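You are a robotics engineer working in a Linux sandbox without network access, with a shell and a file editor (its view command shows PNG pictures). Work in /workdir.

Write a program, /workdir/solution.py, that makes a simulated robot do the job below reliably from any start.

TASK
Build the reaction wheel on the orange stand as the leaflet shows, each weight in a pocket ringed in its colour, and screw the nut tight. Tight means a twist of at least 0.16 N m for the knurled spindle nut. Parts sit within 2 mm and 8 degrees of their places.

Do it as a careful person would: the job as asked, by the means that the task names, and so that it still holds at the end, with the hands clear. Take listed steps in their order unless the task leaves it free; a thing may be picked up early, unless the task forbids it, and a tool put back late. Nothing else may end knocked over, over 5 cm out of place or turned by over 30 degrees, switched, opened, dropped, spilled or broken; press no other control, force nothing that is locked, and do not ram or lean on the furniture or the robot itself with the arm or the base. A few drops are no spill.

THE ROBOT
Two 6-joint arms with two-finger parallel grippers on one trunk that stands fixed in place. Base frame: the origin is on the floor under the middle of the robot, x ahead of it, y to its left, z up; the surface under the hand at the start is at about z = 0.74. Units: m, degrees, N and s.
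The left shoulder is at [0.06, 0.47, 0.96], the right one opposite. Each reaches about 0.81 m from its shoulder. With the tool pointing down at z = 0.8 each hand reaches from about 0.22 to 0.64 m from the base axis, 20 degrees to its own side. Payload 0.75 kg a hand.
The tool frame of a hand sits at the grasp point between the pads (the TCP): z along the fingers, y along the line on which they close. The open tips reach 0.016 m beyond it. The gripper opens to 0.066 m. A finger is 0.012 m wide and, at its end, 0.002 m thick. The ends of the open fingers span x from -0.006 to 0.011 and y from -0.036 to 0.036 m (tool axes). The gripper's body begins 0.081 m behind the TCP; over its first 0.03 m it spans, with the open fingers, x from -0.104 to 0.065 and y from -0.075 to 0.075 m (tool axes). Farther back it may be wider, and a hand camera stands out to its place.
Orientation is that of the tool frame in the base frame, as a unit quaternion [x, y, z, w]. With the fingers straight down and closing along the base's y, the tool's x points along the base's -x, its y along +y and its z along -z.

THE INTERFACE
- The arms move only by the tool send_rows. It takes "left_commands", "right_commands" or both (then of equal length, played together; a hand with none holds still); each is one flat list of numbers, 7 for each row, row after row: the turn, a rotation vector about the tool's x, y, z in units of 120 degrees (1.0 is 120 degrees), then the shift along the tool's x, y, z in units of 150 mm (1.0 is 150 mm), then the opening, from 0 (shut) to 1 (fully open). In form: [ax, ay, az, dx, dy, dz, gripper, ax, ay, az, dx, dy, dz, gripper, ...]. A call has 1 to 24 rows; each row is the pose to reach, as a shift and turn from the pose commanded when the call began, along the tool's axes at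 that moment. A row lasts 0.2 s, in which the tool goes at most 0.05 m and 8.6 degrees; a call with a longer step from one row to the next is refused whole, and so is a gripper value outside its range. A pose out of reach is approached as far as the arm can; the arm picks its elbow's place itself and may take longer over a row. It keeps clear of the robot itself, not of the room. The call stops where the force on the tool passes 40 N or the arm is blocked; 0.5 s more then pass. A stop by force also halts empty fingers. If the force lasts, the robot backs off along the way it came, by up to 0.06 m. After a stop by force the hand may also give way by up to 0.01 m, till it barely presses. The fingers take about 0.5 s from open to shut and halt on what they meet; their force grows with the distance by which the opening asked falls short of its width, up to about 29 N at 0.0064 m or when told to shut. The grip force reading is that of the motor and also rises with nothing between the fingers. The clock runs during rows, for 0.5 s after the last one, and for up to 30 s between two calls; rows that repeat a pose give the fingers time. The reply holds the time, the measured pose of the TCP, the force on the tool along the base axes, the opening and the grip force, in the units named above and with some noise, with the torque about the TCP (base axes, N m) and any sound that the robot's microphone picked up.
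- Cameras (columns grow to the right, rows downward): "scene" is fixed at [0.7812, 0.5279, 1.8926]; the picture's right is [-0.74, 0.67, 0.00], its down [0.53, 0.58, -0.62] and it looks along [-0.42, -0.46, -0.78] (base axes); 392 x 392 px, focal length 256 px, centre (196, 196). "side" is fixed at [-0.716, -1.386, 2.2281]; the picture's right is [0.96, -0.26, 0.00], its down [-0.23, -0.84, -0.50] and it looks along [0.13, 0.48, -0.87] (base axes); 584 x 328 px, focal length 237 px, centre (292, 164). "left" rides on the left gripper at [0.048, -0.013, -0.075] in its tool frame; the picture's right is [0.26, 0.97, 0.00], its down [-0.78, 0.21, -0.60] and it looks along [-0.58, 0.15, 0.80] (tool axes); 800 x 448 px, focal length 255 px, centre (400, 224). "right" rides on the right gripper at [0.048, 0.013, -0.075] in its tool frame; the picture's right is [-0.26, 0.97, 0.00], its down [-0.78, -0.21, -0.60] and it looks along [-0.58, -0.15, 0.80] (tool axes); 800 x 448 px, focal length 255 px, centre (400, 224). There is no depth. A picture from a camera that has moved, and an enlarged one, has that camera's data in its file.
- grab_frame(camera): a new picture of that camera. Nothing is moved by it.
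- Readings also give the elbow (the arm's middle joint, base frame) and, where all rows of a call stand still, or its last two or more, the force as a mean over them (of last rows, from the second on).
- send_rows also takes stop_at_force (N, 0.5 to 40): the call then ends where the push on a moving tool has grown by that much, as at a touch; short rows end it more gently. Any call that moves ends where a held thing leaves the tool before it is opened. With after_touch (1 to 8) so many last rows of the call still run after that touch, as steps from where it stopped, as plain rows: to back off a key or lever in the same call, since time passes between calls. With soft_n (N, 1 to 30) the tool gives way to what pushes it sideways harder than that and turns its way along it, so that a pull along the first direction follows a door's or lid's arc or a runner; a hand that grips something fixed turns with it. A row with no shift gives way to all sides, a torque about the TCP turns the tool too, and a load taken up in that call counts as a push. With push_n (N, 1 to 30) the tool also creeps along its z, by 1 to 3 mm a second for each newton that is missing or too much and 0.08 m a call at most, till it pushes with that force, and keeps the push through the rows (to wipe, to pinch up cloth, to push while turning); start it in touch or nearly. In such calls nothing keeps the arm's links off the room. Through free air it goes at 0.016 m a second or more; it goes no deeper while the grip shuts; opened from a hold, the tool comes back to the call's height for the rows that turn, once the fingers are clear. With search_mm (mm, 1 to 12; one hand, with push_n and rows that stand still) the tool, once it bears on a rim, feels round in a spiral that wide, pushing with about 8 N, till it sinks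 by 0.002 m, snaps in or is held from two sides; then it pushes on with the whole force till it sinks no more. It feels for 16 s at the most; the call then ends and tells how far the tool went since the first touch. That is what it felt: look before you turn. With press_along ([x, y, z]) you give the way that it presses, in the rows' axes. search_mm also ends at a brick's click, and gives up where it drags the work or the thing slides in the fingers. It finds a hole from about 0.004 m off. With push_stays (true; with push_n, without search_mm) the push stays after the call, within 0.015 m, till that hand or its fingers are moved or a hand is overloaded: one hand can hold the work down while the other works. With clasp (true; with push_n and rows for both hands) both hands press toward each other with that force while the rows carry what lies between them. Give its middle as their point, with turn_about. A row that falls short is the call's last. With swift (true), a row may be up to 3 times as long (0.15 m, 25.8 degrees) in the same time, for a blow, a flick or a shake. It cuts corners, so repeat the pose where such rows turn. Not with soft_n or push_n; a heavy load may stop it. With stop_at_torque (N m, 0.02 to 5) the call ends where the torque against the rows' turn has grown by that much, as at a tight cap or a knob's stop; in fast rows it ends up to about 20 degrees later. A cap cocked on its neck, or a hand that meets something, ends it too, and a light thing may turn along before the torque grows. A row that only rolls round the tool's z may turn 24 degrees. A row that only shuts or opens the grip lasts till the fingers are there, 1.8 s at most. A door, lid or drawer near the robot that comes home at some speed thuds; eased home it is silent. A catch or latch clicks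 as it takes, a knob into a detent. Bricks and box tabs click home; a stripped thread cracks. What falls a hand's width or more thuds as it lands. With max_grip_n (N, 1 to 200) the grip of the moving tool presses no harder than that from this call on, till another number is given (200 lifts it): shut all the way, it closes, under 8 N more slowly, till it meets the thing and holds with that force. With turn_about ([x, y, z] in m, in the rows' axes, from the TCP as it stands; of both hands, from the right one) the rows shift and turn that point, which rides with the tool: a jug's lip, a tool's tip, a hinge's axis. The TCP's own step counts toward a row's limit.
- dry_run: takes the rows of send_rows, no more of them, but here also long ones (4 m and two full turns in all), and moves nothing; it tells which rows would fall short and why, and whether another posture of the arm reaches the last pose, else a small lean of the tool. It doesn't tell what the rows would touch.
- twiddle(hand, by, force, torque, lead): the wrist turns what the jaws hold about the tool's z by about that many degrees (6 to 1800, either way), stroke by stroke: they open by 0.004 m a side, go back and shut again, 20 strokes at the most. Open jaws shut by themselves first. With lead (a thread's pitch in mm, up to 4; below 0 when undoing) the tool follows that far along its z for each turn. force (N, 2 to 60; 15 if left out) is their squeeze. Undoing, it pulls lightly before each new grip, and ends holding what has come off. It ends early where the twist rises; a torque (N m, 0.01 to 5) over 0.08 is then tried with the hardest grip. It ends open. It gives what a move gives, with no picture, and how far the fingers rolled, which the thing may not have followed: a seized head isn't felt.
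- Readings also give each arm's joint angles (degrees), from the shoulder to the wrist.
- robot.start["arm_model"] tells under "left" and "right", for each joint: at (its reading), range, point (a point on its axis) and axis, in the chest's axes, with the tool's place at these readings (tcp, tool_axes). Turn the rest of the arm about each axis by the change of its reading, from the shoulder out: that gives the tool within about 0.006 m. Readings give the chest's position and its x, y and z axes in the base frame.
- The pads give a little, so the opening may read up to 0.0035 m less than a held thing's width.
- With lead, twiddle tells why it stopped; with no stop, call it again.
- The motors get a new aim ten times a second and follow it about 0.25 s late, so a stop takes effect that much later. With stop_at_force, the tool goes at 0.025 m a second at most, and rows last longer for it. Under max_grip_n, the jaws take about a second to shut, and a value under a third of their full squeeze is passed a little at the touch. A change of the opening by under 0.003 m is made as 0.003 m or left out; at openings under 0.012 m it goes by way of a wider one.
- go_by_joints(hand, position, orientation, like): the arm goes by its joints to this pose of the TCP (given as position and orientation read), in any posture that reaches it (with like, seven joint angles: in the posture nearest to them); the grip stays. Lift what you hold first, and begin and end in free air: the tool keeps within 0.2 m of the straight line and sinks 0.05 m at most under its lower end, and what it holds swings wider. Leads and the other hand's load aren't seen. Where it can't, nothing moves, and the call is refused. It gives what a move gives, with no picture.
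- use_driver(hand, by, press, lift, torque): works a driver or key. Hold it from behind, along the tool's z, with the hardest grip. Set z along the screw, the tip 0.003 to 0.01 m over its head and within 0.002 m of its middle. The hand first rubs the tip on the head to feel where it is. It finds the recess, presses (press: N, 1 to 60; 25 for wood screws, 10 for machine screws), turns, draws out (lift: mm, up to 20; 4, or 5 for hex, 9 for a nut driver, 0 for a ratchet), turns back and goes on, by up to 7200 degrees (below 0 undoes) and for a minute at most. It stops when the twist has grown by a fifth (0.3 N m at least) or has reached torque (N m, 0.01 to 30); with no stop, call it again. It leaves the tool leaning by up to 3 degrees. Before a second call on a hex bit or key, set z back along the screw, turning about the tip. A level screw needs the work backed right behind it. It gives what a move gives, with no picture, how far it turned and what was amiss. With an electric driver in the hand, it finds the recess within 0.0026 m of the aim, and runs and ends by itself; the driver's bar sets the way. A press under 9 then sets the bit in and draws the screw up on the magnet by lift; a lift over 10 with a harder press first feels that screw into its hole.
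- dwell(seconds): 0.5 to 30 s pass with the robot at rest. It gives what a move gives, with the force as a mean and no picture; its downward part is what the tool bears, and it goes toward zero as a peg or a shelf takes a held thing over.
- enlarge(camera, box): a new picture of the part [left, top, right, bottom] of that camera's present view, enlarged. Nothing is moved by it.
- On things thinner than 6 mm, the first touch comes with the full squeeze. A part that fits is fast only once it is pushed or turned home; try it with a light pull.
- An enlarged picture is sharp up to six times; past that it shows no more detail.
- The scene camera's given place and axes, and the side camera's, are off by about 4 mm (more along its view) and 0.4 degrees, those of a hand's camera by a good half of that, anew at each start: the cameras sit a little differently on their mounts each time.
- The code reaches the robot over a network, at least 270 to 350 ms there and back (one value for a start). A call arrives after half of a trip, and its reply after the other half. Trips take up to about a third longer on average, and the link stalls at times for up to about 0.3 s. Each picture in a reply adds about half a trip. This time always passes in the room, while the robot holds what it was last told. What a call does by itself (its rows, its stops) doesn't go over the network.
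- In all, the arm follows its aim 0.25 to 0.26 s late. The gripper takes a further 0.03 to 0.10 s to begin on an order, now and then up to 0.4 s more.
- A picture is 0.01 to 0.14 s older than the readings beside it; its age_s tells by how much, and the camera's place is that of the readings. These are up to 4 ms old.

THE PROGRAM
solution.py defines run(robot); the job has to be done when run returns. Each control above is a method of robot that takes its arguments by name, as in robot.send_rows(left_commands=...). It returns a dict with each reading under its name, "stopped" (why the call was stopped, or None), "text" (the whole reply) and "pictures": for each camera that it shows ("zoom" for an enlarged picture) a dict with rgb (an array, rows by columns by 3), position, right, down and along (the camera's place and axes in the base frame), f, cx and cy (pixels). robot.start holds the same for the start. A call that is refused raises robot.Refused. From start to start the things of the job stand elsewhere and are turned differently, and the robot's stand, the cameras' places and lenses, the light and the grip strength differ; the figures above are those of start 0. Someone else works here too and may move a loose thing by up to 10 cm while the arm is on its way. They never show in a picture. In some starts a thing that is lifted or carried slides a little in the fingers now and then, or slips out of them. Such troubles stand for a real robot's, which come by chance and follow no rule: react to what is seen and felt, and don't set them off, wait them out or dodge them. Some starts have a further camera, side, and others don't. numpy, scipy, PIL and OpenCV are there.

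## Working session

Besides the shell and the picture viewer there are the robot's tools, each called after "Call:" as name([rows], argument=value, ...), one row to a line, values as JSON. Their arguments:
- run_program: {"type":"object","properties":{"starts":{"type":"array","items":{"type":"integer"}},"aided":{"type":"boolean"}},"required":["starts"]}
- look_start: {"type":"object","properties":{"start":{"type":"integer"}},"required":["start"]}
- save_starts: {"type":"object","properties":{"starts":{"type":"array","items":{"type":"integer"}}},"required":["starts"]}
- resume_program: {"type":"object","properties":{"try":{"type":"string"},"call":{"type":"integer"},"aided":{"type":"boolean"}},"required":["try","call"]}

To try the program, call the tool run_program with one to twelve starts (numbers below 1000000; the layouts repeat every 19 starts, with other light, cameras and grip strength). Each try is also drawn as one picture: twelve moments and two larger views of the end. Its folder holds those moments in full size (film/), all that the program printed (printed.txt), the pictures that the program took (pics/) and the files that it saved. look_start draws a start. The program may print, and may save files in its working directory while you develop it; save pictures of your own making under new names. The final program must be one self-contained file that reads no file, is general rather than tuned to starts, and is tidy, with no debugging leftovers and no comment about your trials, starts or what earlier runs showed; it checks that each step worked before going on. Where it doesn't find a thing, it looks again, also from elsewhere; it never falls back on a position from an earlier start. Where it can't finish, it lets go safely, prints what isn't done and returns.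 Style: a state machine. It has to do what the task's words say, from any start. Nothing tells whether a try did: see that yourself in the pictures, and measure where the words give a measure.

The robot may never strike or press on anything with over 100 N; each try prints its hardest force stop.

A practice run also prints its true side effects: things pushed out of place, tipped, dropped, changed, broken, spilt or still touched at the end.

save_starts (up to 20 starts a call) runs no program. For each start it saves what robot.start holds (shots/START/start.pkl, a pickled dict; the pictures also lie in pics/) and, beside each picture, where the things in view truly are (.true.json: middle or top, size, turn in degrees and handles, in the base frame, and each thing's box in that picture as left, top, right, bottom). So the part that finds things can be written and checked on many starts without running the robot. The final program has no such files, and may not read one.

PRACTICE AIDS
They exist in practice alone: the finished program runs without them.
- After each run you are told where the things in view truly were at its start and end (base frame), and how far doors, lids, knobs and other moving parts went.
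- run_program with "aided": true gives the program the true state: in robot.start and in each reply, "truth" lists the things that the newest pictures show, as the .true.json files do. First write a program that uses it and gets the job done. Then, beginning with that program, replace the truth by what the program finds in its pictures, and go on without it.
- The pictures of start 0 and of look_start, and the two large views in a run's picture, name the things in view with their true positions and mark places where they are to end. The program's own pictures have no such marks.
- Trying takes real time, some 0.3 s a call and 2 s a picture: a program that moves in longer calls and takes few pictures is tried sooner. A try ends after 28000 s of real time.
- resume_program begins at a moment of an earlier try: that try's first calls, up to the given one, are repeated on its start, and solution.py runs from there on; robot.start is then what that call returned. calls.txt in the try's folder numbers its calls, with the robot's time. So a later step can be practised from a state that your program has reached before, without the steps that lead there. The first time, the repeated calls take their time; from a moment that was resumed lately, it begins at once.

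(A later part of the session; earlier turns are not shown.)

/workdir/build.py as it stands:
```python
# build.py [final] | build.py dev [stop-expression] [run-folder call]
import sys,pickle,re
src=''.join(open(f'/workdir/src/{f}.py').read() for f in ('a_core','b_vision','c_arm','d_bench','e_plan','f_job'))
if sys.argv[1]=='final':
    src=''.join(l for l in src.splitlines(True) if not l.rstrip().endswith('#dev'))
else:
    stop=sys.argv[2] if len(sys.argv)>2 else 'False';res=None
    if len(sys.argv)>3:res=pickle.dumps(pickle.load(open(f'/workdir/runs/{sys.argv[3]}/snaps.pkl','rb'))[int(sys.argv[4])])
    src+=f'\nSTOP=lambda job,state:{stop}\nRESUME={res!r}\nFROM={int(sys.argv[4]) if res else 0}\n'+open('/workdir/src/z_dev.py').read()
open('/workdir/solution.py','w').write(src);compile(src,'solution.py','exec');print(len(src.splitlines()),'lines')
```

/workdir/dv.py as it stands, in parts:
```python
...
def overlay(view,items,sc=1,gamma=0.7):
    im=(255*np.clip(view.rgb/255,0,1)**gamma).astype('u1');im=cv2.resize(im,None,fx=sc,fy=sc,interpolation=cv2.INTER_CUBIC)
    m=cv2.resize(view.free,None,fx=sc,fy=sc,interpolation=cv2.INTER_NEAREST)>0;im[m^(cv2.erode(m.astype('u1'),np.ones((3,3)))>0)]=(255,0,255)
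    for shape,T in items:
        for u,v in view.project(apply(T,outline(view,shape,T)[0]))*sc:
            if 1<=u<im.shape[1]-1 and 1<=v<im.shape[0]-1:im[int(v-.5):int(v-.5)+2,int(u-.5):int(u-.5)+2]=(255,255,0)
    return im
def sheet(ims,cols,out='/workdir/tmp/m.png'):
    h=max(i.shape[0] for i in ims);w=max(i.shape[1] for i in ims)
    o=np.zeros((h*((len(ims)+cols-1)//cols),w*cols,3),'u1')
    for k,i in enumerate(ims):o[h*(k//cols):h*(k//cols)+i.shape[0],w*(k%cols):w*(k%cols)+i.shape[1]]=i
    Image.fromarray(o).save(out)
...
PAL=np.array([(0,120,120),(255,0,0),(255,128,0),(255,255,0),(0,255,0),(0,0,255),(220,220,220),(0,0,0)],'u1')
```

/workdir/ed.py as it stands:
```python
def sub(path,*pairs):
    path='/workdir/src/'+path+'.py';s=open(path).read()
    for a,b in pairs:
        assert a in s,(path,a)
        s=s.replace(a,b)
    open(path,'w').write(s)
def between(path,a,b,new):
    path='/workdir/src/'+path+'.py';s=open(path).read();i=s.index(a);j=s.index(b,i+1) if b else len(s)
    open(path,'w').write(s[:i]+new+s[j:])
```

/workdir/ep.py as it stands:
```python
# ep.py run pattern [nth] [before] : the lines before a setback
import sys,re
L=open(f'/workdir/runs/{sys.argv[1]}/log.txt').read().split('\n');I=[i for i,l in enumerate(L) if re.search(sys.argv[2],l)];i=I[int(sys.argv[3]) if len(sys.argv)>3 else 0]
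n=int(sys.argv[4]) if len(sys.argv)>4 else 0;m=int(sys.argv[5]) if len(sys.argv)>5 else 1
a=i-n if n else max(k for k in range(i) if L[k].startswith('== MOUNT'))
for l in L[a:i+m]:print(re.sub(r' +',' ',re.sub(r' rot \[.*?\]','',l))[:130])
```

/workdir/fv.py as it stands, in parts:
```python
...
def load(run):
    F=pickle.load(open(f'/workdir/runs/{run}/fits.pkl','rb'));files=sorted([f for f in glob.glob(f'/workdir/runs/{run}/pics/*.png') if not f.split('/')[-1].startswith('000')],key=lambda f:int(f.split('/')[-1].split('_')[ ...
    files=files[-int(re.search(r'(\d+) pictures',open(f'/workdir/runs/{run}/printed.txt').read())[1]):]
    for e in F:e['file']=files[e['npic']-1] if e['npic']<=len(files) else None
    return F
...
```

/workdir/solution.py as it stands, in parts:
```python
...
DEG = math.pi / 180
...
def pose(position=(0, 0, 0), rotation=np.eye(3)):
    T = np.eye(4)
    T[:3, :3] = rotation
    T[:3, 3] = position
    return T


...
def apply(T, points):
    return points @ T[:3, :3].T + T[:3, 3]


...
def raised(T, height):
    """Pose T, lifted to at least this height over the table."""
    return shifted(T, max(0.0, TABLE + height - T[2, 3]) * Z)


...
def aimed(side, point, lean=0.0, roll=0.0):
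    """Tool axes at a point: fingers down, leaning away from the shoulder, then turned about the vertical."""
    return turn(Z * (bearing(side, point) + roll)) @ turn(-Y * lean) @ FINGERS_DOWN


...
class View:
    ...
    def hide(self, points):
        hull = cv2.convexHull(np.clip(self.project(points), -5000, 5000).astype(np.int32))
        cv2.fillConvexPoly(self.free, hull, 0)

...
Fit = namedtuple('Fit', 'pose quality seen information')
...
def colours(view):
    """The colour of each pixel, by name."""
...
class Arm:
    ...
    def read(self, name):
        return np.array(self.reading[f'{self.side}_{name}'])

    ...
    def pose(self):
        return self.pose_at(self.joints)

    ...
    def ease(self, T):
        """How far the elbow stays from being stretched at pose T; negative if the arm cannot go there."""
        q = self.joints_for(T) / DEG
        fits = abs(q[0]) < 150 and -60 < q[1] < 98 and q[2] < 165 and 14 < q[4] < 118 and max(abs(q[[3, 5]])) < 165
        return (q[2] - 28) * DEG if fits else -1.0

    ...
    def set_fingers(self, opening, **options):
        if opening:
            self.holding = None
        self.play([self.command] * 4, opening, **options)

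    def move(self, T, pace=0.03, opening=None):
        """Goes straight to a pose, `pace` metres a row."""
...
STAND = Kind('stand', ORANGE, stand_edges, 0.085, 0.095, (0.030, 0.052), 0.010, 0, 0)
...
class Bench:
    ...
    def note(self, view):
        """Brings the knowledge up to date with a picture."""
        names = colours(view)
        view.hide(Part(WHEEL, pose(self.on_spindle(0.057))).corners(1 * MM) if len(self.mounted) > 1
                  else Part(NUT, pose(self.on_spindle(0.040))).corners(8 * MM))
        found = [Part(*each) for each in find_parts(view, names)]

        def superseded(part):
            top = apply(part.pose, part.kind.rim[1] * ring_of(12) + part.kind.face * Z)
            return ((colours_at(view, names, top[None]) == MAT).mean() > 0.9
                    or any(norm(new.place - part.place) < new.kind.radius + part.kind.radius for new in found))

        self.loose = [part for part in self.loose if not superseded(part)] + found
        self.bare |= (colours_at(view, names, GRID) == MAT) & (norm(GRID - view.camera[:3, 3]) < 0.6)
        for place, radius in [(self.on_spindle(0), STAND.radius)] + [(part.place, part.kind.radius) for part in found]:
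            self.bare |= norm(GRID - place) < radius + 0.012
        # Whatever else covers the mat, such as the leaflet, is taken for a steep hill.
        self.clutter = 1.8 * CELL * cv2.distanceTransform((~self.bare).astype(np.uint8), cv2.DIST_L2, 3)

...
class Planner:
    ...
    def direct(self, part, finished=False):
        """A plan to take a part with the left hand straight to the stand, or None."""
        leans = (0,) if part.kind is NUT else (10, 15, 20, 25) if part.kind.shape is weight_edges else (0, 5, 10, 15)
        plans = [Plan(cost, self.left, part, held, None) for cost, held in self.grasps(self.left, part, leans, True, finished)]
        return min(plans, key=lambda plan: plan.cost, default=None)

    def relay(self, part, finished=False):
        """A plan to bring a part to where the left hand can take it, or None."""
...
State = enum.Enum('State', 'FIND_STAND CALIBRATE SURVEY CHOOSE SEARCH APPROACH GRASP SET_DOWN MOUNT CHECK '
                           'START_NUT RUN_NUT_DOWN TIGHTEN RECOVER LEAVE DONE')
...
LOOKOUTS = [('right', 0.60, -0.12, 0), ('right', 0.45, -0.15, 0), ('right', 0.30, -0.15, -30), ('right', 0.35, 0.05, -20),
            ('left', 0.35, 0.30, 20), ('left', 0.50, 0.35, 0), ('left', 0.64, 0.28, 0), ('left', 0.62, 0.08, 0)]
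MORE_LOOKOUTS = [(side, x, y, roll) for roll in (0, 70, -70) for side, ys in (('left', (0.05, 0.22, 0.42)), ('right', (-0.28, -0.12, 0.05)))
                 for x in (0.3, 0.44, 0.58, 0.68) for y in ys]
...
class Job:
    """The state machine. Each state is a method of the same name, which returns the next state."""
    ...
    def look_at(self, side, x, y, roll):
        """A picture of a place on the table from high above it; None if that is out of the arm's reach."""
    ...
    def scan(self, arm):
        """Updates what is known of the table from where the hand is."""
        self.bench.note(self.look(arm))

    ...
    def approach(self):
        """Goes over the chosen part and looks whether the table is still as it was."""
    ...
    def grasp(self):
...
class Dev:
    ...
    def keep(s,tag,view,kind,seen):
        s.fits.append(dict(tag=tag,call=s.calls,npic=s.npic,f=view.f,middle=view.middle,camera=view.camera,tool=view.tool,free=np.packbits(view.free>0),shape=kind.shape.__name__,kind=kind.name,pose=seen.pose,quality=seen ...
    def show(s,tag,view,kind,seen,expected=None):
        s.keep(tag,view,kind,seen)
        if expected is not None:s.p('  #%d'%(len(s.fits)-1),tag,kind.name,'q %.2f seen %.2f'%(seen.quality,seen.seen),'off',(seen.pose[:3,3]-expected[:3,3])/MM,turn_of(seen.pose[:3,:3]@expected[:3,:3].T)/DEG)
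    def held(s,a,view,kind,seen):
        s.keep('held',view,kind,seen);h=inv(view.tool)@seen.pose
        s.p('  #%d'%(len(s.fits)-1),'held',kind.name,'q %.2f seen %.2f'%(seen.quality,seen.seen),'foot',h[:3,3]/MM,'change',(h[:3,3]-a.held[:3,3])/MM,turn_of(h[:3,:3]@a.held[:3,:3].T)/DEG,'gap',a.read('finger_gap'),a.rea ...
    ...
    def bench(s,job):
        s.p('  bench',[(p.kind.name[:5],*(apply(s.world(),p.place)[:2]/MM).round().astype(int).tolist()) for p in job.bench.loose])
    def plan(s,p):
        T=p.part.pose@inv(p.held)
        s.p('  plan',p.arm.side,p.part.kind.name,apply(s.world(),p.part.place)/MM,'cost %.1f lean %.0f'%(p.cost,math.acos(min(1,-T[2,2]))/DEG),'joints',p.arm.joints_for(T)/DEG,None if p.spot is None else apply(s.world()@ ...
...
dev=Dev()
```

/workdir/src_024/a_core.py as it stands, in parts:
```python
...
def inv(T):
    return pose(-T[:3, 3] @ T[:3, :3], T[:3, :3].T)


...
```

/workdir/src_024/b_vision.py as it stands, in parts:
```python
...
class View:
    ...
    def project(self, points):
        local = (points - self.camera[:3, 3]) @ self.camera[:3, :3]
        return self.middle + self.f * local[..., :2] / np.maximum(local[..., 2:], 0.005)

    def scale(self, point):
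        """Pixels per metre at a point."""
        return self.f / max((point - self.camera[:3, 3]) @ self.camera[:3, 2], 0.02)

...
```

```bash
cd /workdir && for s in 7 11 14 15 17 18; do grep -B2 'did not go in' runs/030_start$s/log.txt | grep -v '^--' | grep -v SETB | tr -s ' ' | cut -c1-110; done; python3 ep.py 030_start9 'did not go in' 0 22; python3 ep.py 030_start7 'SETBACK.*slipped' 0 22 8
```

```text
 #30 check brass weight q 0.79 seen 0.54 off [-0.1 -0.6 9.4] [-1.4 3.1 0. ]
 #31 held brass weight q 0.96 seen 0.68 foot [ 4.7 -0.1 24.7] change [-0. 0.1 0.2] [-0.2 0.1 0. ] gap 0.0126 2
 #34 check brass weight q 0.61 seen 0.53 off [ 0.3 1.3 10.7] [3.5 0.2 0. ]
 #35 held brass weight q 0.98 seen 0.64 foot [ 5.7 0. 25.9] change [-0.1 -0. 0.1] [ 0.1 -0. -0. ] gap 0.0125 3
 #36 check brass weight q 0.56 seen 0.51 off [0.5 1. 9.9] [ 3.9 -1.3 0. ]
 #37 held brass weight q 0.96 seen 0.72 foot [ 8.8 -0.2 28. ] change [-0.5 0. 0.2] [-0.1 -1.5 0. ] gap 0.0126 
 #54 check brass weight q 0.55 seen 0.62 off [0.8 1.7 0.2] [5.3 1.2 0. ]
 #55 held brass weight q 0.94 seen 0.71 foot [10.7 -0.2 27.6] change [-0. 0.1 0.1] [-0.2 0.1 0.1] gap 0.0126 2
 #30 check brass weight q 0.45 seen 0.75 off [-0.2 -0.8 10.4] [-2.5 4. -0. ]
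 #31 held brass weight q 0.95 seen 0.77 foot [ 4. -0. 25.2] change [-0. 0. 0.1] [ 0. -0.1 -0. ] gap 0.0124 29.
 #73 check brass weight q 0.68 seen 0.58 off [ 0.3 0.6 10.6] [ 3. -0.6 -0. ]
 #74 held brass weight q 0.96 seen 0.76 foot [ 8.3 -0.1 27.2] change [-0.1 0.2 0.3] [-0.3 0.1 0.1] gap 0.0122 
 #77 check brass weight q 0.38 seen 0.60 off [-0.2 -0.7 11.1] [-0.9 -0.1 0. ]
 #78 held brass weight q 0.96 seen 0.76 foot [ 8.3 -0.1 27.1] change [-0. -0. 0.1] [ 0.1 0.1 -0. ] gap 0.0125 
 #31 check brass weight q 0.58 seen 0.58 off [0.5 1.1 9.7] [ 3.3 -1.1 0. ]
 #32 held brass weight q 0.94 seen 0.67 foot [ 6.2 -0.2 26.5] change [-0.1 0. 0.2] [ 0. 0. -0.] gap 0.0127 32.
 #35 check brass weight q 0.45 seen 0.56 off [ 0.2 -0.6 11.2] [-2. -0.6 -0. ]
 #36 held brass weight q 0.96 seen 0.67 foot [ 5.4 -0.3 26.7] change [-0.8 -0.1 0.4] [ 0.4 -2.5 -0.1] gap 0.01
 #39 check brass weight q 0.38 seen 0.56 off [-0.2 -0.9 11.1] [-2.1 1.7 -0. ]
 #40 held brass weight q 0.96 seen 0.68 foot [ 4.9 -0.3 26.9] change [-0.6 0.1 0.4] [ 0.1 -1.2 -0. ] gap 0.012
 92 m -2.4 -0.1 z 82.7 (-12.3) lvl 81.2 load -0.4 sink 2.7 g 0.3 sw 0.0 trim [ 0. -2.]
 93 m 0.7 -0.2 z 80.4 (-14.6) lvl 78.2 load -0.1 sink 3.0 g 0.3 sw 0.0 trim [ 0. -3.9]
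 94 m 0.9 -0.3 z 78.7 (-16.3) lvl 75.3 load 0.7 sink 2.9 g 0.3 sw 0.0 trim [ 0. -3.3]
 95 m -0.5 -0.1 z 74.3 (-20.7) lvl 73.0 load -0.1 sink 2.3 g 0.3 sw 0.0 trim [ 0. -2.6]
 96 m 2.5 -0.5 z 72.7 (-22.3) lvl 70.1 load 0.0 sink 2.9 g 0.3 sw 0.0 trim [ 0. -3.]
 97 m -0.6 0.4 z 68.5 (-26.5) lvl 67.3 load 0.0 sink 2.8 g 0.3 sw 0.0 trim [ 0.2 -1.1]
 98 m 1.1 0.6 z 67.6 (-27.4) lvl 64.5 load 2.1 sink 2.8 g 0.3 sw 0.0 trim [ 0. -1.6]
 99 m 0.9 0.5 z 67.3 (-27.7) lvl 63.2 load 3.0 sink 1.3 g 0.0 sw 0.0 trim [ 0. -1.6]
 100 m -0.1 0.3 z 64.4 (-30.6) lvl 62.5 load 1.1 sink 0.7 g 0.0 sw 0.0 trim [ 0. -1.6]
 101 m -0.1 0.0 z 63.2 (-31.8) lvl 60.5 load 1.3 sink 2.0 g 0.3 sw 0.0 trim [ 0. -1.6]
 102 m -0.0 0.2 z 61.7 (-33.3) lvl 58.6 load 0.8 sink 1.9 g 0.3 sw 0.0 trim [ 0. -1.6]
 103 m -0.0 0.3 z 60.0 (-35.0) lvl 56.3 load 2.0 sink 2.2 g 0.3 sw 0.0 trim [ 0. -1.6]
 104 m -0.1 0.2 z 58.4 (-36.6) lvl 54.9 load 0.4 sink 1.4 g 0.3 sw 0.0 trim [ 0. -1.6]
 105 m -0.3 0.1 z 55.7 (-39.3) lvl 52.4 load 0.2 sink 2.5 g 0.3 sw 0.0 trim [ 0. -1.6]
 106 m -0.1 0.1 z 52.9 (-42.1) lvl 49.8 load 1.0 sink 2.7 g 0.3 sw 0.0 trim [ 0. -1.6]
 107 m -0.1 0.3 z 51.5 (-43.5) lvl 47.7 load 0.7 sink 2.1 g 0.3 sw 0.0 trim [ 0. -1.6]
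 108 m -0.2 0.2 z 48.0 (-47.0) lvl 45.3 load 1.1 sink 2.3 g 0.3 sw 0.0 trim [ 0. -1.6]
 109 m 0.1 0.1 z 46.2 (-48.8) lvl 43.3 load 1.0 sink 2.0 g 0.3 sw 0.0 trim [ 0. -1.6]
 110 m 0.2 0.2 z 44.6 (-50.4) lvl 41.2 load 0.4 sink 2.1 g 0.3 sw 0.0 trim [ 0. -1.6]
 111 m 0.6 0.4 z 43.7 (-51.3) lvl 38.7 load 9.1 sink 2.5 g 0.3 sw 0.0 trim [ 0. -1.6]
 #19 check spacer q 0.58 seen 0.79 off [-2.5 0.4 2. ] [-1.3 7.1 0. ]
 #20 held spacer q 0.98 seen 0.89 foot [ 2.4 0.2 17.4] change [-0.2 0. -0.1] [-0.4 -1.4 0. ] gap 0.0245 25.1
SETBACK 114 the spacer did not go in
== SET_DOWN call 695 t903
 #101 held clamp disc q 0.87 seen 0.77 foot [ 6.6 -0.1 22. ] change [-0.1 0. 0. ] [ 0. -0.2 -0. ] gap 0.0245 27.1
 699 m -1.9 1.4 z 8.8 ( 11.8) lvl 7.3 load 1.1 sink 3.5 g 0.3 sw 0.0 trim [-0.5 -3.5]
 700 m 0.3 0.7 z 7.4 ( 10.4) lvl 3.8 load -0.8 sink 3.5 g 0.3 sw 0.0 trim [-0.9 -5.2]
 701 m -0.2 0.5 z 3.8 ( 6.8) lvl 0.3 load -0.2 sink 3.5 g 0.3 sw 0.0 trim [-1.2 -5.2]
 702 m -0.5 0.3 z 0.6 ( 3.6) lvl -3.2 load 2.2 sink 3.5 g 0.3 sw 0.0 trim [-1.3 -5.2]
 703 m -0.2 0.3 z 0.5 ( 3.5) lvl -5.7 load 10.8 sink 2.5 g 0.3 sw 0.0 trim [-1.3 -5.6]
== CHOOSE call 705 t903
 plan left clamp disc [362.2 -3.6 740. ] cost 0.1 lean 0 joints [-57.8 57.5 54.2 0.8 67.7 0.4] None
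== APPROACH call 705 t903
== GRASP call 709 t948
 #102 grasp clamp disc q 0.99 seen 0.86 off [-0.3 0.3 0.7] [ 0. 0. -0.]
 713 m -0.1 4.4 z 16.4 ( 15.6) lvl 18.0 load -1.6 sink 0.0 g 0.3 sw 0.0 trim [-1.1 -2.5]
 714 m 0.8 3.3 z 15.8 ( 15.0) lvl 18.0 load -1.6 sink 0.0 g 0.3 sw 0.0 trim [-2.5 -2.5]
 715 m -2.1 2.1 z 9.9 ( 9.2) lvl 14.5 load -2.4 sink 3.5 g 0.3 sw 0.0 trim [-3.5 -1.8]
 716 m -0.3 2.0 z 9.9 ( 9.1) lvl 14.5 load -0.7 sink 0.0 g 0.3 sw 0.0 trim [-4.1 -3.4]
 717 m 0.5 1.5 z 10.0 ( 9.2) lvl 14.5 load -0.6 sink 0.0 g 0.3 sw 0.0 trim [-4.7 -3.4]
 718 m 0.3 1.2 z 8.9 ( 8.1) lvl 11.0 load -0.3 sink 3.5 g 0.3 sw 0.0 trim [-5.2 -3. ]
 719 m 0.1 -0.3 z 5.5 ( 4.7) lvl 7.5 load -0.5 sink 3.5 g 0.3 sw 0.0 trim [-5.5 -3. ]
 720 m 0.3 -0.5 z 1.9 ( 1.2) lvl 4.2 load 0.4 sink 3.3 g 0.3 sw 0.0 trim [-5.5 -3. ]
 721 m -0.6 -0.2 z -0.9 ( -1.6) lvl 2.7 load 0.2 sink 1.5 g 0.3 sw 0.0 trim [-5.4 -3. ]
 !! 723 stopped in row 5 (left hand): the held thing left the tool; the commanded pose is now the measured one ['stopped in row 5 
SETBACK 723 a part slipped out of the fingers
== RECOVER call 723 t966
 lost at [365. -0. 797.5] 0.0 [('clamp dis', None, [0.078, 0.078, 0.013])]
== CHOOSE call 728 t973
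 plan left clamp disc [364.8 1.5 740. ] cost 0.1 lean 0 joints [-57.3 56.8 55.7 0.8 67. 0.4] None
== APPROACH call 728 t973
== GRASP call 730 t975
 #103 grasp clamp disc q 0.96 seen 0.88 off [-0.3 0.1 0.6] [ 0. -0. 0.]
```

```bash
cd /workdir && for n in 0 1 2 3; do python3 ep.py 030_start18 'SETBACK.*slipped' $n 7 7 | cut -c1-150; echo; done; grep 'lost at' runs/030_start18/log.txt | head -1 | cut -c1-300; grep -h 'held .* change' runs/030_*/log.txt | python3 -c "
import sys,re
for l in sys.stdin:
    v=[float(x) for x in re.findall(r'-?\d+\.\d*',l.split('change')[1].split('gap')[0])]
    if max(map(abs,v[:3]))>2 or max(map(abs,v[3:]))>2.5:print(re.sub(' +',' ',l.strip()))"
```

```text
 309 m -1.0 0.6 z 8.3 ( 6.6) lvl 7.9 load -0.4 sink 0.0 g 0.3 sw 0.0 trim [-3.5 -2.1]
 310 m 1.9 -0.6 z 6.6 ( 4.9) lvl 4.4 load 0.6 sink 3.5 g 0.3 sw 0.0 trim [-3.7 -2.8]
 311 m 1.1 -0.2 z 6.5 ( 4.8) lvl 4.4 load -0.4 sink 0.0 g 0.3 sw 0.0 trim [-3.5 -1.4]
 312 m -0.7 0.4 z 2.4 ( 0.7) lvl 1.0 load -0.1 sink 3.4 g 0.3 sw 0.0 trim [-3.5 -0.6]
 #47 held steel weight q 1.00 seen 0.72 foot [ 7.2 -0.4 28.4] change [ 0.2 -0.4 0.3] [ 0.2 -0.3 -0. ] gap 0.0124 32.7
== MOUNT call 315 t440
 !! 316 stopped in row 7 (left hand): the held thing left the tool; the commanded pose is now the measured one ['stopped in row 7 
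SETBACK 316 a part slipped out of the fingers
== RECOVER call 316 t443
 lost at [461.5 138. 865.9] 0.0 [('brass rim', None, [0.014, 0.014, 0.02]), ('steel rim', None, [0.014, 0.014, 0.02]), ('steel rim
== CHOOSE call 321 t449
== SEARCH call 321 t449
== CHOOSE call 385 t596
 plan left steel weight [369.1 29.7 740. ] cost 0.2 lean 15 joints [-55. 42.6 84.5 1.6 38.6 2.1] None

 612 m -0.0 0.7 z 15.7 ( 14.1) lvl 13.6 load 0.6 sink 3.5 g 0.3 sw 0.0 trim [-0.4 -1. ]
 613 m -3.5 0.1 z 10.0 ( 8.4) lvl 10.1 load -1.0 sink 3.5 g 0.3 sw 0.0 trim [-0.6 -1. ]
 614 m -0.1 0.4 z 9.9 ( 8.3) lvl 10.1 load -1.3 sink 0.0 g 0.3 sw 0.0 trim [-0.6 -3.7]
 615 m 0.5 1.0 z 9.0 ( 7.4) lvl 6.6 load 0.0 sink 3.5 g 0.3 sw 0.0 trim [-0.8 -3.7]
 616 m -1.1 0.1 z 2.1 ( 0.5) lvl 3.1 load -0.7 sink 3.5 g 0.3 sw 0.0 trim [-1.1 -3.3]
 #83 held brass weight q 0.98 seen 0.74 foot [ 7.1 -0.4 28.6] change [ 0. -0.4 0.3] [ 0.3 -0.5 -0.1] gap 0.0127 32.8
== MOUNT call 619 t928
SETBACK 620 a part slipped out of the fingers
== RECOVER call 620 t930
 lost at [374.2 24.9 852.2] 0.0 [('brass rim', None, [0.014, 0.014, 0.02]), ('steel rim', None, [0.014, 0.014, 0.02]), ('aluminium
== CHOOSE call 625 t936
 plan left brass weight [355.7 1.9 740. ] cost 0.2 lean 15 joints [-57.8 45.1 79.4 1.6 41.2 2.1] None
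== APPROACH call 625 t936
== GRASP call 627 t939

 636 m 0.3 -0.1 z 3.7 ( 2.4) lvl 6.6 load -1.0 sink 0.0 g 0.3 sw 0.0 trim [-1.5 -3.1]
 637 m 0.2 -0.0 z 2.7 ( 1.4) lvl 4.9 load 0.0 sink 1.7 g 0.3 sw 0.0 trim [-1.5 -3.1]
 638 m 2.0 0.3 z 2.7 ( 1.4) lvl 3.4 load -0.6 sink 1.5 g 0.3 sw 0.0 trim [-1.5 -3.1]
 639 m 0.8 -0.2 z 2.0 ( 0.7) lvl 3.4 load -0.9 sink 0.0 g 0.3 sw 0.0 trim [-1.6 -1.5]
 #85 held brass weight q 1.00 seen 0.75 foot [ 8.7 -0.1 28.3] change [-0.1 -0.1 0.4] [-0.8 0.1 0.2] gap 0.0127 32.9
== MOUNT call 642 t958
 !! 643 stopped in row 3 (left hand): the held thing left the tool; the commanded pose is now the measured one ['stopped in row 3 
SETBACK 643 a part slipped out of the fingers
== RECOVER call 643 t961
 lost at [353.5 8.6 849.2] 0.0 [('brass rim', None, [0.014, 0.014, 0.02]), ('steel rim', None, [0.014, 0.014, 0.02]), ('aluminium'
== CHOOSE call 648 t967
 plan left brass weight [331.6 -12.5 740. ] cost 0.2 lean 15 joints [-60.7 45.1 79.5 1.6 41.1 2.1] None
== APPROACH call 648 t967
== GRASP call 650 t969

 730 m 0.2 0.9 z 15.1 ( 13.7) lvl 12.9 load 0.1 sink 3.5 g 0.3 sw 0.0 trim [ 0.8 -0.6]
 731 m -0.5 1.1 z 11.6 ( 10.2) lvl 9.4 load -0.2 sink 3.5 g 0.3 sw 0.0 trim [ 0.5 -0.6]
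 732 m -0.9 1.1 z 7.7 ( 6.3) lvl 5.9 load -0.2 sink 3.5 g 0.3 sw 0.0 trim [ 0.1 -1. ]
 733 m 0.1 -0.6 z 6.6 ( 5.2) lvl 5.9 load -0.9 sink 0.0 g 0.3 sw 0.0 trim [-0.2 -1.7]
 734 m 0.5 0.6 z 3.2 ( 1.8) lvl 2.4 load -1.1 sink 3.5 g 0.3 sw 0.0 trim [-0. -1.7]
 735 m -2.1 -0.3 z -1.5 ( -2.9) lvl 0.9 load -0.2 sink 1.5 g 0.3 sw 0.0 trim [-0.2 -1.2]
 !! 737 stopped in row 5 (left hand): the held thing left the tool; the commanded pose is now the measured one ['stopped in row 5 
SETBACK 737 a part slipped out of the fingers
== RECOVER call 737 t1091


  lost at [461.5 138.  865.9] 0.0 [('brass rim', None, [0.014, 0.014, 0.02]), ('steel rim', None, [0.014, 0.014, 0.02]), ('steel rim', None, [0.014, 0.014, 0.02]), ('brass rim', None, [0.014, 0.014, 0.02]), ('steel rim', None, [0.014, 0.014, 0.02]), ('aluminium', None, [0.014, 0.014, 0.02]), ('steel
#22 held wheel q 0.99 seen 0.70 foot [ 4.1 0.2 30. ] change [ 0.3 0.2 -0.2] [ 0.3 -0.7 3.3] gap 0.0248 33.2
#110 held nut q 1.00 seen 0.91 foot [-0.4 0.1 19.1] change [-0.7 0.1 1.6] [-0.2 3.5 0. ] gap 0.0281 22.2
#23 held wheel q 0.99 seen 0.68 foot [ 3.8 -0.1 31.7] change [ 0.1 -0.1 2. ] [ 0.3 0.1 -5.6] gap 0.0251 33.1
```

```bash
cd /workdir && grep -A1 'SETBACK.*slipped' -B1 runs/030_start7/log.txt | head -2 | cut -c1-400; grep -n 'slip\|fell\|thud' runs/030_start{7,10,18}/calls.txt | cut -c1-250 | head; sed -n 720,724p runs/030_start7/calls.txt | cut -c1-250;  python3 fv.py 030_start18 4 0.5 31 35 39 30; cp tmp/m.png tmp/m1.png; python3 fv.py 030_start9 2 0.6 19 20
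```

```text
  !! 723 stopped in row 5 (left hand): the held thing left the tool; the commanded pose is now the measured one ['stopped in row 5 (left hand): the held thing left the tool; the commanded pose is now the measured one']
SETBACK 723 a part slipped out of the fingers
720 961.5 s send_rows
721 962.5 s send_rows
722 964.3 s send_rows
723 966.1 s send_rows
724 966.4 s grab_frame
```

View /workdir/tmp/m1.png

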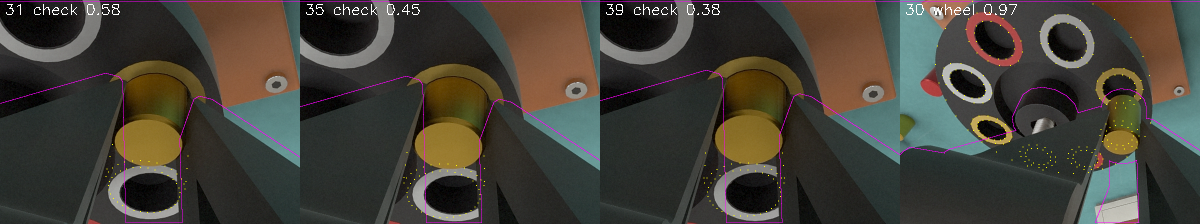

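View /workdir/tmp/m.png

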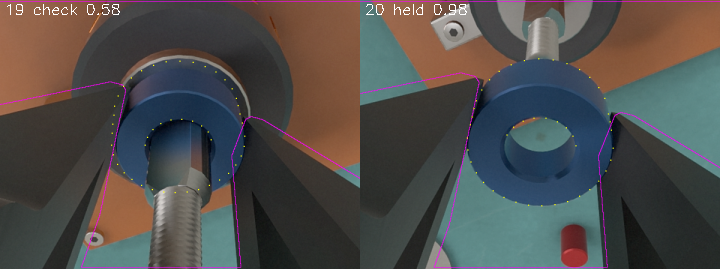

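```bash
cd /workdir && ls runs/030_start18/pics | tr '\n' ' ' | cut -c1-1500 | tail -c 700; ls runs/030_start18/pics | grep -E '^(31[6-9]|32[0-3]|62[0-7]|64[3-9]|650)' | tr '\n' ' '; ls runs/030_start18/pics | tail -12 | tr '\n' ' '; cat dv.py
```

```text
ft.json 076_left.png 079_left.json 079_left.png 082_zoom.json 082_zoom.png 093_zoom.json 093_zoom.png 097_zoom.json 097_zoom.png 141_zoom.json 141_zoom.png 146_zoom.json 146_zoom.png 148_left.json 148_left.png 152_zoom.json 152_zoom.png 165_zoom.json 165_zoom.png 170_zoom.json 170_zoom.png 173_zoom.json 173_zoom.png 211_zoom.json 211_zoom.png 215_zoom.json 215_zoom.png 217_left.json 217_left.png 221_zoom.json 221_zoom.png 237_zoom.json 237_zoom.png 241_zoom.json 241_zoom.png 242_zoom.json 242_zoom.png 258_zoom.json 258_zoom.png 260_zoom.json 260_zoom.png 264_zoom.json 264_zoom.png 265_zoom.json 265_zoom.png 279_zoom.json 279_zoom.png 282_zoom.json 282_zoom.png 285_zoom.json 285_zoom.png 286
620_zoom.json 620_zoom.png 625_zoom.json 625_zoom.png 627_left.json 627_left.png 647_zoom.json 647_zoom.png 649_zoom.json 649_zoom.png 750_right.json 750_right.png 753_zoom.json 753_zoom.png 765_zoom.json 765_zoom.png 767_zoom.json 767_zoom.png 780_left.json 780_left.png 783_zoom.json 783_zoom.png # development helpers
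import pickle,sys
from PIL import Image
for f in ('a_core','b_vision','c_arm','d_bench'):exec(open(f'/workdir/src/{f}.py').read())
np.set_printoptions(precision=2,suppress=True,linewidth=170)
MOUNT={s:pose([0.0477,-g*0.0129,-0.0748],Rotation.from_euler('ZX',[90-g*14.87,-36.65],degrees=True).as_matrix()) for s,g in (('left',1),('right',-1))}
def overlay(view,items,sc=1,gamma=0.7):
    im=(255*np.clip(view.rgb/255,0,1)**gamma).astype('u1');im=cv2.resize(im,None,fx=sc,fy=sc,interpolation=cv2.INTER_CUBIC)
    m=cv2.resize(view.free,None,fx=sc,fy=sc,interpolation=cv2.INTER_NEAREST)>0;im[m^(cv2.erode(m.astype('u1'),np.ones((3,3)))>0)]=(255,0,255)
    for shape,T in items:
        for u,v in view.project(apply(T,outline(view,shape,T)[0]))*sc:
            if 1<=u<im.shape[1]-1 and 1<=v<im.shape[0]-1:im[int(v-.5):int(v-.5)+2,int(u-.5):int(u-.5)+2]=(255,255,0)
    return im
def sheet(ims,cols,out='/workdir/tmp/m.png'):
    h=max(i.shape[0] for i in ims);w=max(i.shape[1] for i in ims)
    o=np.zeros((h*((len(ims)+cols-1)//cols),w*cols,3),'u1')
    for k,i in enumerate(ims):o[h*(k//cols):h*(k//cols)+i.shape[0],w*(k%cols):w*(k%cols)+i.shape[1]]=i
    Image.fromarray(o).save(out)
def campose(p):
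    R=np.array([p['right'],p['down'],p['along']]).T;u,_,v=np.linalg.svd(R);return pose(p['position'],u@v)
def view_of(e):
    v=View(dict(rgb=e['rgb'],f=e['f'],cx=e['middle'][0],cy=e['middle'][1]),e['camera']);v.free=e['free'].astype('f');return v
PAL=np.array([(0,120,120),(255,0,0),(255,128,0),(255,255,0),(0,255,0),(0,0,255),(220,220,220),(0,0,0)],'u1')
```

```bash
cd /workdir && ls runs/030_start18/pics | grep png | sed 's/.png//' | sort -n | awk -F_ '$1>320 && $1<420 || $1>640' | tr '\n' ' '; ls runs/030_start18/film; grep -n -A12 'SEARCH call 321' runs/030_start18/log.txt | grep -v ' m ' | cut -c1-150; grep -E '^  plan' runs/030_start18/log.txt | cut -c1-80
```

```text
332_zoom 338_zoom 340_left 343_zoom 354_zoom 357_scene 361_left 363_left 367_right 372_left 374_left 378_right 383_left 385_left 389_right 393_left 396_left 400_right 404_left 409_right 413_left 415_left 417_left 647_zoom 649_zoom 660_left 663_zoom 672_zoom 674_scene 678_left 680_left 683_zoom 695_zoom 697_scene 701_left 703_left 706_zoom 721_zoom 725_zoom 726_zoom 741_zoom 746_zoom 750_right 753_zoom 765_zoom 767_zoom 780_left 783_zoom 00_0s.png
01_45s.png
02_92s.png
03_149s.png
04_207s.png
05_288s.png
06_397s.png
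07_521s.png
08_682s.png
09_840s.png
10_961s.png
11_1092s.png
245:== SEARCH call 321 t449
246-== CHOOSE call 385 t596
247-  plan left steel weight [369.1  29.7 740. ] cost 0.2 lean 15 joints [-55.   42.6  84.5   1.6  38.6   2.1] None
248-== APPROACH call 385 t596
249-== GRASP call 389 t609
250-  #48 grasp steel weight q 0.93 seen 1.00 off [-1.5  0.5  1.7] [ 0.  0. -0.]
  plan left spacer [444.5 213.1 740. ] cost 2.0 lean 0 joints [-33.8  39.8  90.7
  plan left wheel [498.7 374.4 740. ] cost 0.7 lean 0 joints [-12.7  36.5  94.2 
  plan left brass weight [394.2  75.4 740. ] cost 0.2 lean 15 joints [-49.8  39.
  plan left steel weight [322.6  74.2 740. ] cost 0.2 lean 15 joints [-56.4  33.
  plan left steel weight [369.1  29.7 740. ] cost 0.2 lean 15 joints [-55.   42.
  plan left red weight [ 335.  -130.9  740. ] cost 3.2 lean 25 joints [-65.5  61
  plan left red weight [477.1  11.1 740. ] cost 4.9 lean 20 joints [-52.5  59.8 
  plan right steel weight [515.6 -98.  740. ] cost 100.3 lean 15 joints [40.6 52
  plan left steel weight [377.3  17.6 740. ] cost 0.2 lean 15 joints [-55.1  44.
  plan right brass weight [498.3 -63.1 740. ] cost 100.3 lean 15 joints [44.2 55
  plan left brass weight [377.5  18.1 740. ] cost 0.2 lean 15 joints [-55.   44.
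  plan left brass weight [355.7   1.9 740. ] cost 0.2 lean 15 joints [-57.8  45.
  plan left brass weight [331.6 -12.5 740. ] cost 0.2 lean 15 joints [-60.7  45.
  plan right steel weight [ 385.4 -141.4  740. ] cost 100.3 lean 15 joints [ 46.
  plan left steel weight [324.5 -19.3 740. ] cost 0.2 lean 15 joints [-61.7  45.
```

View /workdir/runs/030_start18/film.png

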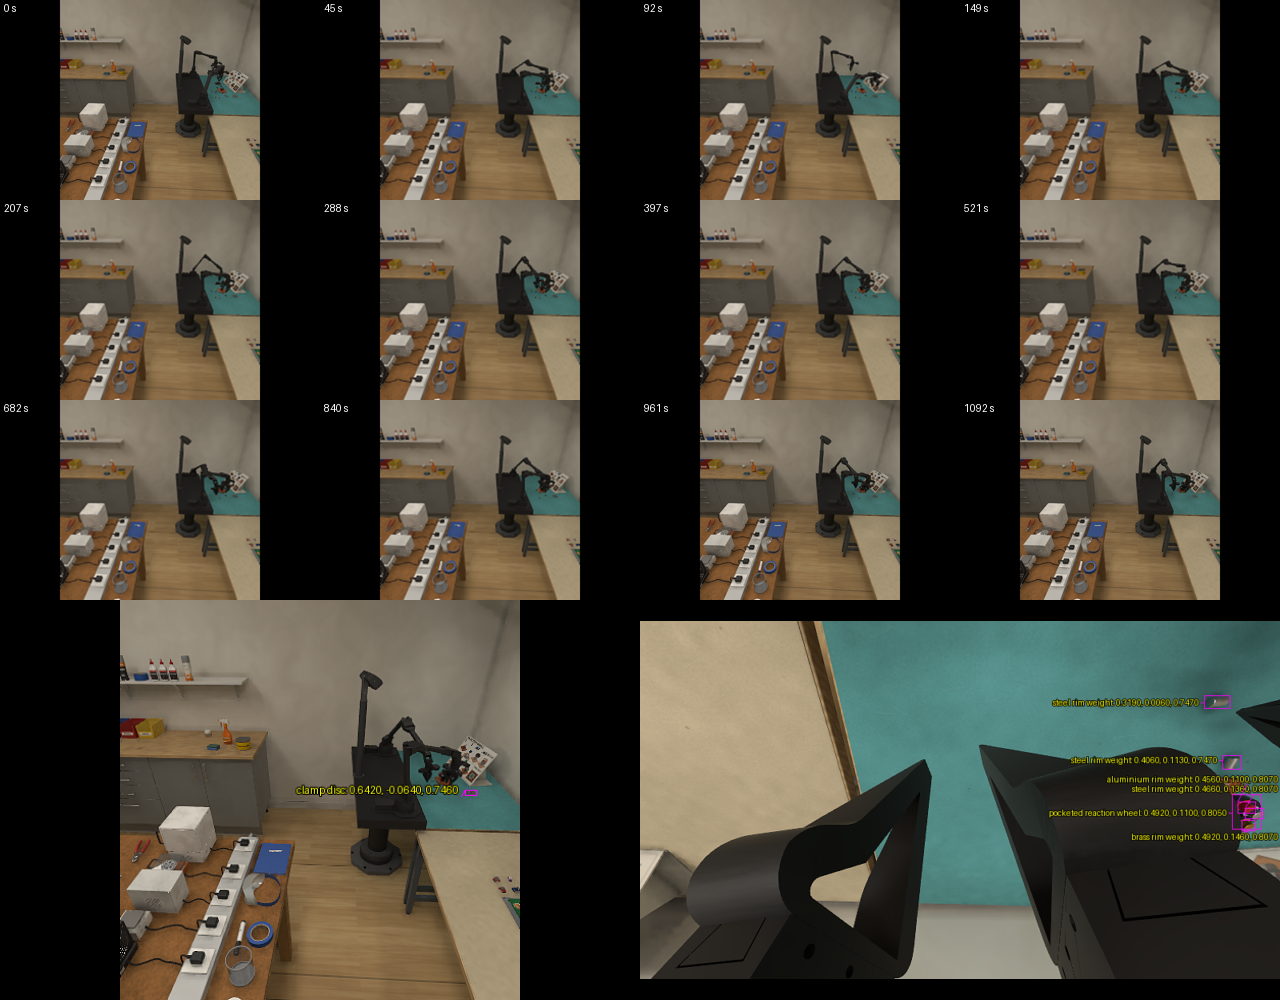

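```bash
cd /workdir && python3 - <<'E'
exec(open('ed.py').read())
s=open('build.py').read()
s=s.replace("open('/workdir/solution.py','w')","import os\nif os.environ.get('X'):src+=open('/workdir/src/'+os.environ['X']+'.py').read()\nopen('/workdir/solution.py','w')")
open('build.py','w').write(s)
sub('z_dev',("    def show(s,tag","""    def scan(s,view):s.keep('scan',view,STAND,Fit(np.eye(4),0,0,0))
    def show(s,tag"""))
sub('d_bench',("        names = colours(view)\n        view.hide(","        dev.scan(view)  #dev\n        names = colours(view)\n        view.hide("))
E
cat > src/x12.py <<'E'

# topple all weights, then look at them
def toppled(job):
    rng=np.random.default_rng(3)
    for part in [p for p in job.bench.loose if p.kind.shape is weight_edges]:
        job.plan=job.planner.direct(part) or job.planner.relay(part)
        if job.plan is None or job.approach() is not State.GRASP:continue
        try:job.grasp()
        except Slipped:continue
        arm=job.plan.arm
        if not arm.holding:continue
        p=apply(arm.pose@arm.held,np.zeros(3));lean=math.acos(-arm.pose[2,2])
        for k in range(50):
            T=pose(p+0.01*Z,aimed(arm.side,p,lean+40*DEG,rng.uniform(-1.5,1.5))@np.eye(3))@pose(-arm.held[:3,3])
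            if arm.ease(T)>0:break
        arm.move(T);arm.set_fingers(0.03);arm.move(raised(arm.pose,0.14))
    for lookout in LOOKOUTS+MORE_LOOKOUTS[:24:2]:
        view=job.look_at(*lookout)
        if view:dev.keep('lying',view,STAND,Fit(np.eye(4),0,0,0))
    return State.DONE
Job.choose=toppled
E
X=x12 python3 build.py dev
```

```text
1509 lines
```

Call:
run_program(starts=[1,4,13], aided=true)

```text
start 1: the program ran to its end; ended at 473 s after 275 calls; force stops 0; side effects: none; picture: runs/031_start1/film.png
truly, at the start (base frame, m): spacer ring middle [0.322, 0.142, 0.745], turned -106.0 degrees; pocketed reaction wheel middle [0.574, 0.335, 0.751], turned -57.0 degrees; brass rim weight middle [0.493, -0.05, 0.75], turned -103.0 degrees; steel rim weight middle [0.355, 0.009, 0.75], turned -57.0 degrees; aluminium rim weight middle [0.33, -0.046, 0.75], turned -63.0 degrees; steel rim weight middle [0.433, -0.11, 0.75], turned -55.0 degrees; brass rim weight middle [0.394, -0.056, 0.75], turned -105.0 degrees; steel rim weight middle [0.398, -0.096, 0.75], turned -88.0 degrees; steel rim weight middle [0.322, -0.002, 0.75], turned -90.0 degrees; clamp disc middle [0.602, -0.067, 0.746], turned -54.0 degrees; knurled spindle nut middle [0.615, 0.122, 0.747], turned -89.0 degrees
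truly, at the end (base frame, m): pocketed reaction wheel middle [0.574, 0.335, 0.751], turned -57.0 degrees; aluminium rim weight middle [0.618, 0.003, 0.747], turned -165.0 degrees; clamp disc middle [0.602, -0.067, 0.746], turned -54.0 degrees; knurled spindle nut middle [0.615, 0.122, 0.747], turned -89.0 degrees; leaflet middle [0.775, 0.193, 0.873], turned -89.0 degrees
Not done: spacer, wheel, brass weight, steel weight, red weight, steel weight, brass weight, steel weight, red weight, steel weight, clamp disc, nut.
real 277 s, cpu 16 s, 275 calls, 70 pictures

start 4: the program ran to its end; ended at 443 s after 255 calls; force stops 0; side effects: none; picture: runs/031_start4/film.png
truly, at the start (base frame, m): spacer ring middle [0.334, 0.138, 0.745], turned -73.0 degrees; pocketed reaction wheel middle [0.536, 0.373, 0.751], turned -54.0 degrees; brass rim weight middle [0.402, -0.024, 0.75], turned -83.0 degrees; steel rim weight middle [0.507, -0.058, 0.75], turned -58.0 degrees; aluminium rim weight middle [0.496, -0.149, 0.75], turned -83.0 degrees; steel rim weight middle [0.394, 0.011, 0.75], turned -59.0 degrees; brass rim weight middle [0.366, -0.048, 0.75], turned -80.0 degrees; steel rim weight middle [0.553, -0.189, 0.75], turned -98.0 degrees; aluminium rim weight middle [0.583, 0.103, 0.75], turned -105.0 degrees; steel rim weight middle [0.455, -0.036, 0.75], turned -67.0 degrees; clamp disc middle [0.577, -0.059, 0.746], turned -85.0 degrees; knurled spindle nut middle [0.559, 0.26, 0.747], turned -112.0 degrees
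truly, at the end (base frame, m): pocketed reaction wheel middle [0.536, 0.373, 0.751], turned -54.0 degrees; steel rim weight middle [0.542, -0.2, 0.747], turned -21.0 degrees; aluminium rim weight middle [0.571, 0.113, 0.747], turned -138.0 degrees; clamp disc middle [0.577, -0.059, 0.746], turned -85.0 degrees; knurled spindle nut middle [0.559, 0.26, 0.747], turned -112.0 degrees; leaflet middle [0.733, 0.21, 0.873], turned -89.0 degrees
Not done: spacer, wheel, brass weight, steel weight, red weight, steel weight, brass weight, steel weight, red weight, steel weight, clamp disc, nut.
real 264 s, cpu 17 s, 255 calls, 70 pictures

start 13: the program ran to its end; ended at 423 s after 255 calls; force stops 0; side effects: none; picture: runs/031_start13/film.png
truly, at the start (base frame, m): spacer ring middle [0.392, 0.191, 0.745], turned -82.0 degrees; pocketed reaction wheel middle [0.427, 0.346, 0.751], turned -23.0 degrees; brass rim weight middle [0.574, 0.017, 0.75], turned -110.0 degrees; steel rim weight middle [0.385, 0.108, 0.75], turned -128.0 degrees; aluminium rim weight middle [0.338, -0.044, 0.75], turned -86.0 degrees; steel rim weight middle [0.511, -0.076, 0.75], turned -67.0 degrees; brass rim weight middle [0.459, -0.093, 0.75], turned -121.0 degrees; steel rim weight middle [0.552, -0.024, 0.75], turned -94.0 degrees; aluminium rim weight middle [0.475, -0.003, 0.75], turned -88.0 degrees; steel rim weight middle [0.391, 0.033, 0.75], turned -89.0 degrees; clamp disc middle [0.583, -0.103, 0.746], turned -83.0 degrees; knurled spindle nut middle [0.587, 0.186, 0.747], turned -71.0 degrees
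truly, at the end (base frame, m): pocketed reaction wheel middle [0.427, 0.346, 0.751], turned -23.0 degrees; brass rim weight middle [0.563, 0.021, 0.747], turned -91.0 degrees; clamp disc middle [0.583, -0.103, 0.746], turned -83.0 degrees; knurled spindle nut middle [0.587, 0.186, 0.747], turned -71.0 degrees; leaflet middle [0.769, 0.178, 0.873], turned -83.0 degrees
Setback: the brass weight is not between the fingers.
Not done: spacer, wheel, brass weight, steel weight, red weight, steel weight, brass weight, steel weight, red weight, steel weight, clamp disc, nut.
real 249 s, cpu 16 s, 255 calls, 69 pictures
```

```bash
cd /workdir && cat > ly1.py <<'E'
__name__='x';exec(open('/workdir/fv.py').read())
ims=[]
for run in ('031_start1','031_start4','031_start13'):
    F=[e for e in load(run) if e['tag']=='lying'];best={}
    for e in F:
        v=view(e);names=colours(v)
        for i,t in enumerate(e['truth']):
            if 'weight' not in t['name']:continue
            p=apply(inv(e['world']),np.array(t['middle'] if 'middle' in t else [0,0,0])) if 'middle' in t else None
            if p is None:print(t);raise SystemExit
            u=v.project(p).astype(int)
            if (u>40).all() and u[0]<760 and u[1]<408 and v.free[u[1],u[0]]:
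                key=tuple(np.round(p[:2]/0.004));sc=v.scale(p)
                if key not in best or sc>best[key][0]:
                    c=overlay(v,[])[u[1]-24:u[1]+24,u[0]-24:u[0]+24];n=PAL[names[u[1]-24:u[1]+24,u[0]-24:u[0]+24]]
                    best[key]=(sc,np.vstack([cv2.resize(c,None,fx=2,fy=2,interpolation=cv2.INTER_CUBIC),cv2.resize(n,None,fx=2,fy=2,interpolation=0)]))
    ims+=[b[1] for b in best.values()];print(run,len(best),[int(b[0]) for b in best.values()])
sheet(ims,12)
E
python3 ly1.py
```

```text
{'name': 'brass rim weight', 'centre': [0.475, -0.063, 0.747], 'size': [0.014, 0.014, 0.02], 'yaw': -49.0, 'tilt': 90, 'foot_top_z': [0.737, 0.757]}
```

```bash
cd /workdir && sed -i "s/'middle'/'centre'/g" ly1.py && python3 ly1.py
```

```text
031_start1 8 [1159, 1304, 1266, 1259, 1177, 1412, 969, 1399]
031_start4 8 [1093, 1052, 1022, 971, 976, 1037, 1060, 923]
031_start13 8 [1072, 1071, 954, 1024, 981, 981, 1071, 1004]
```

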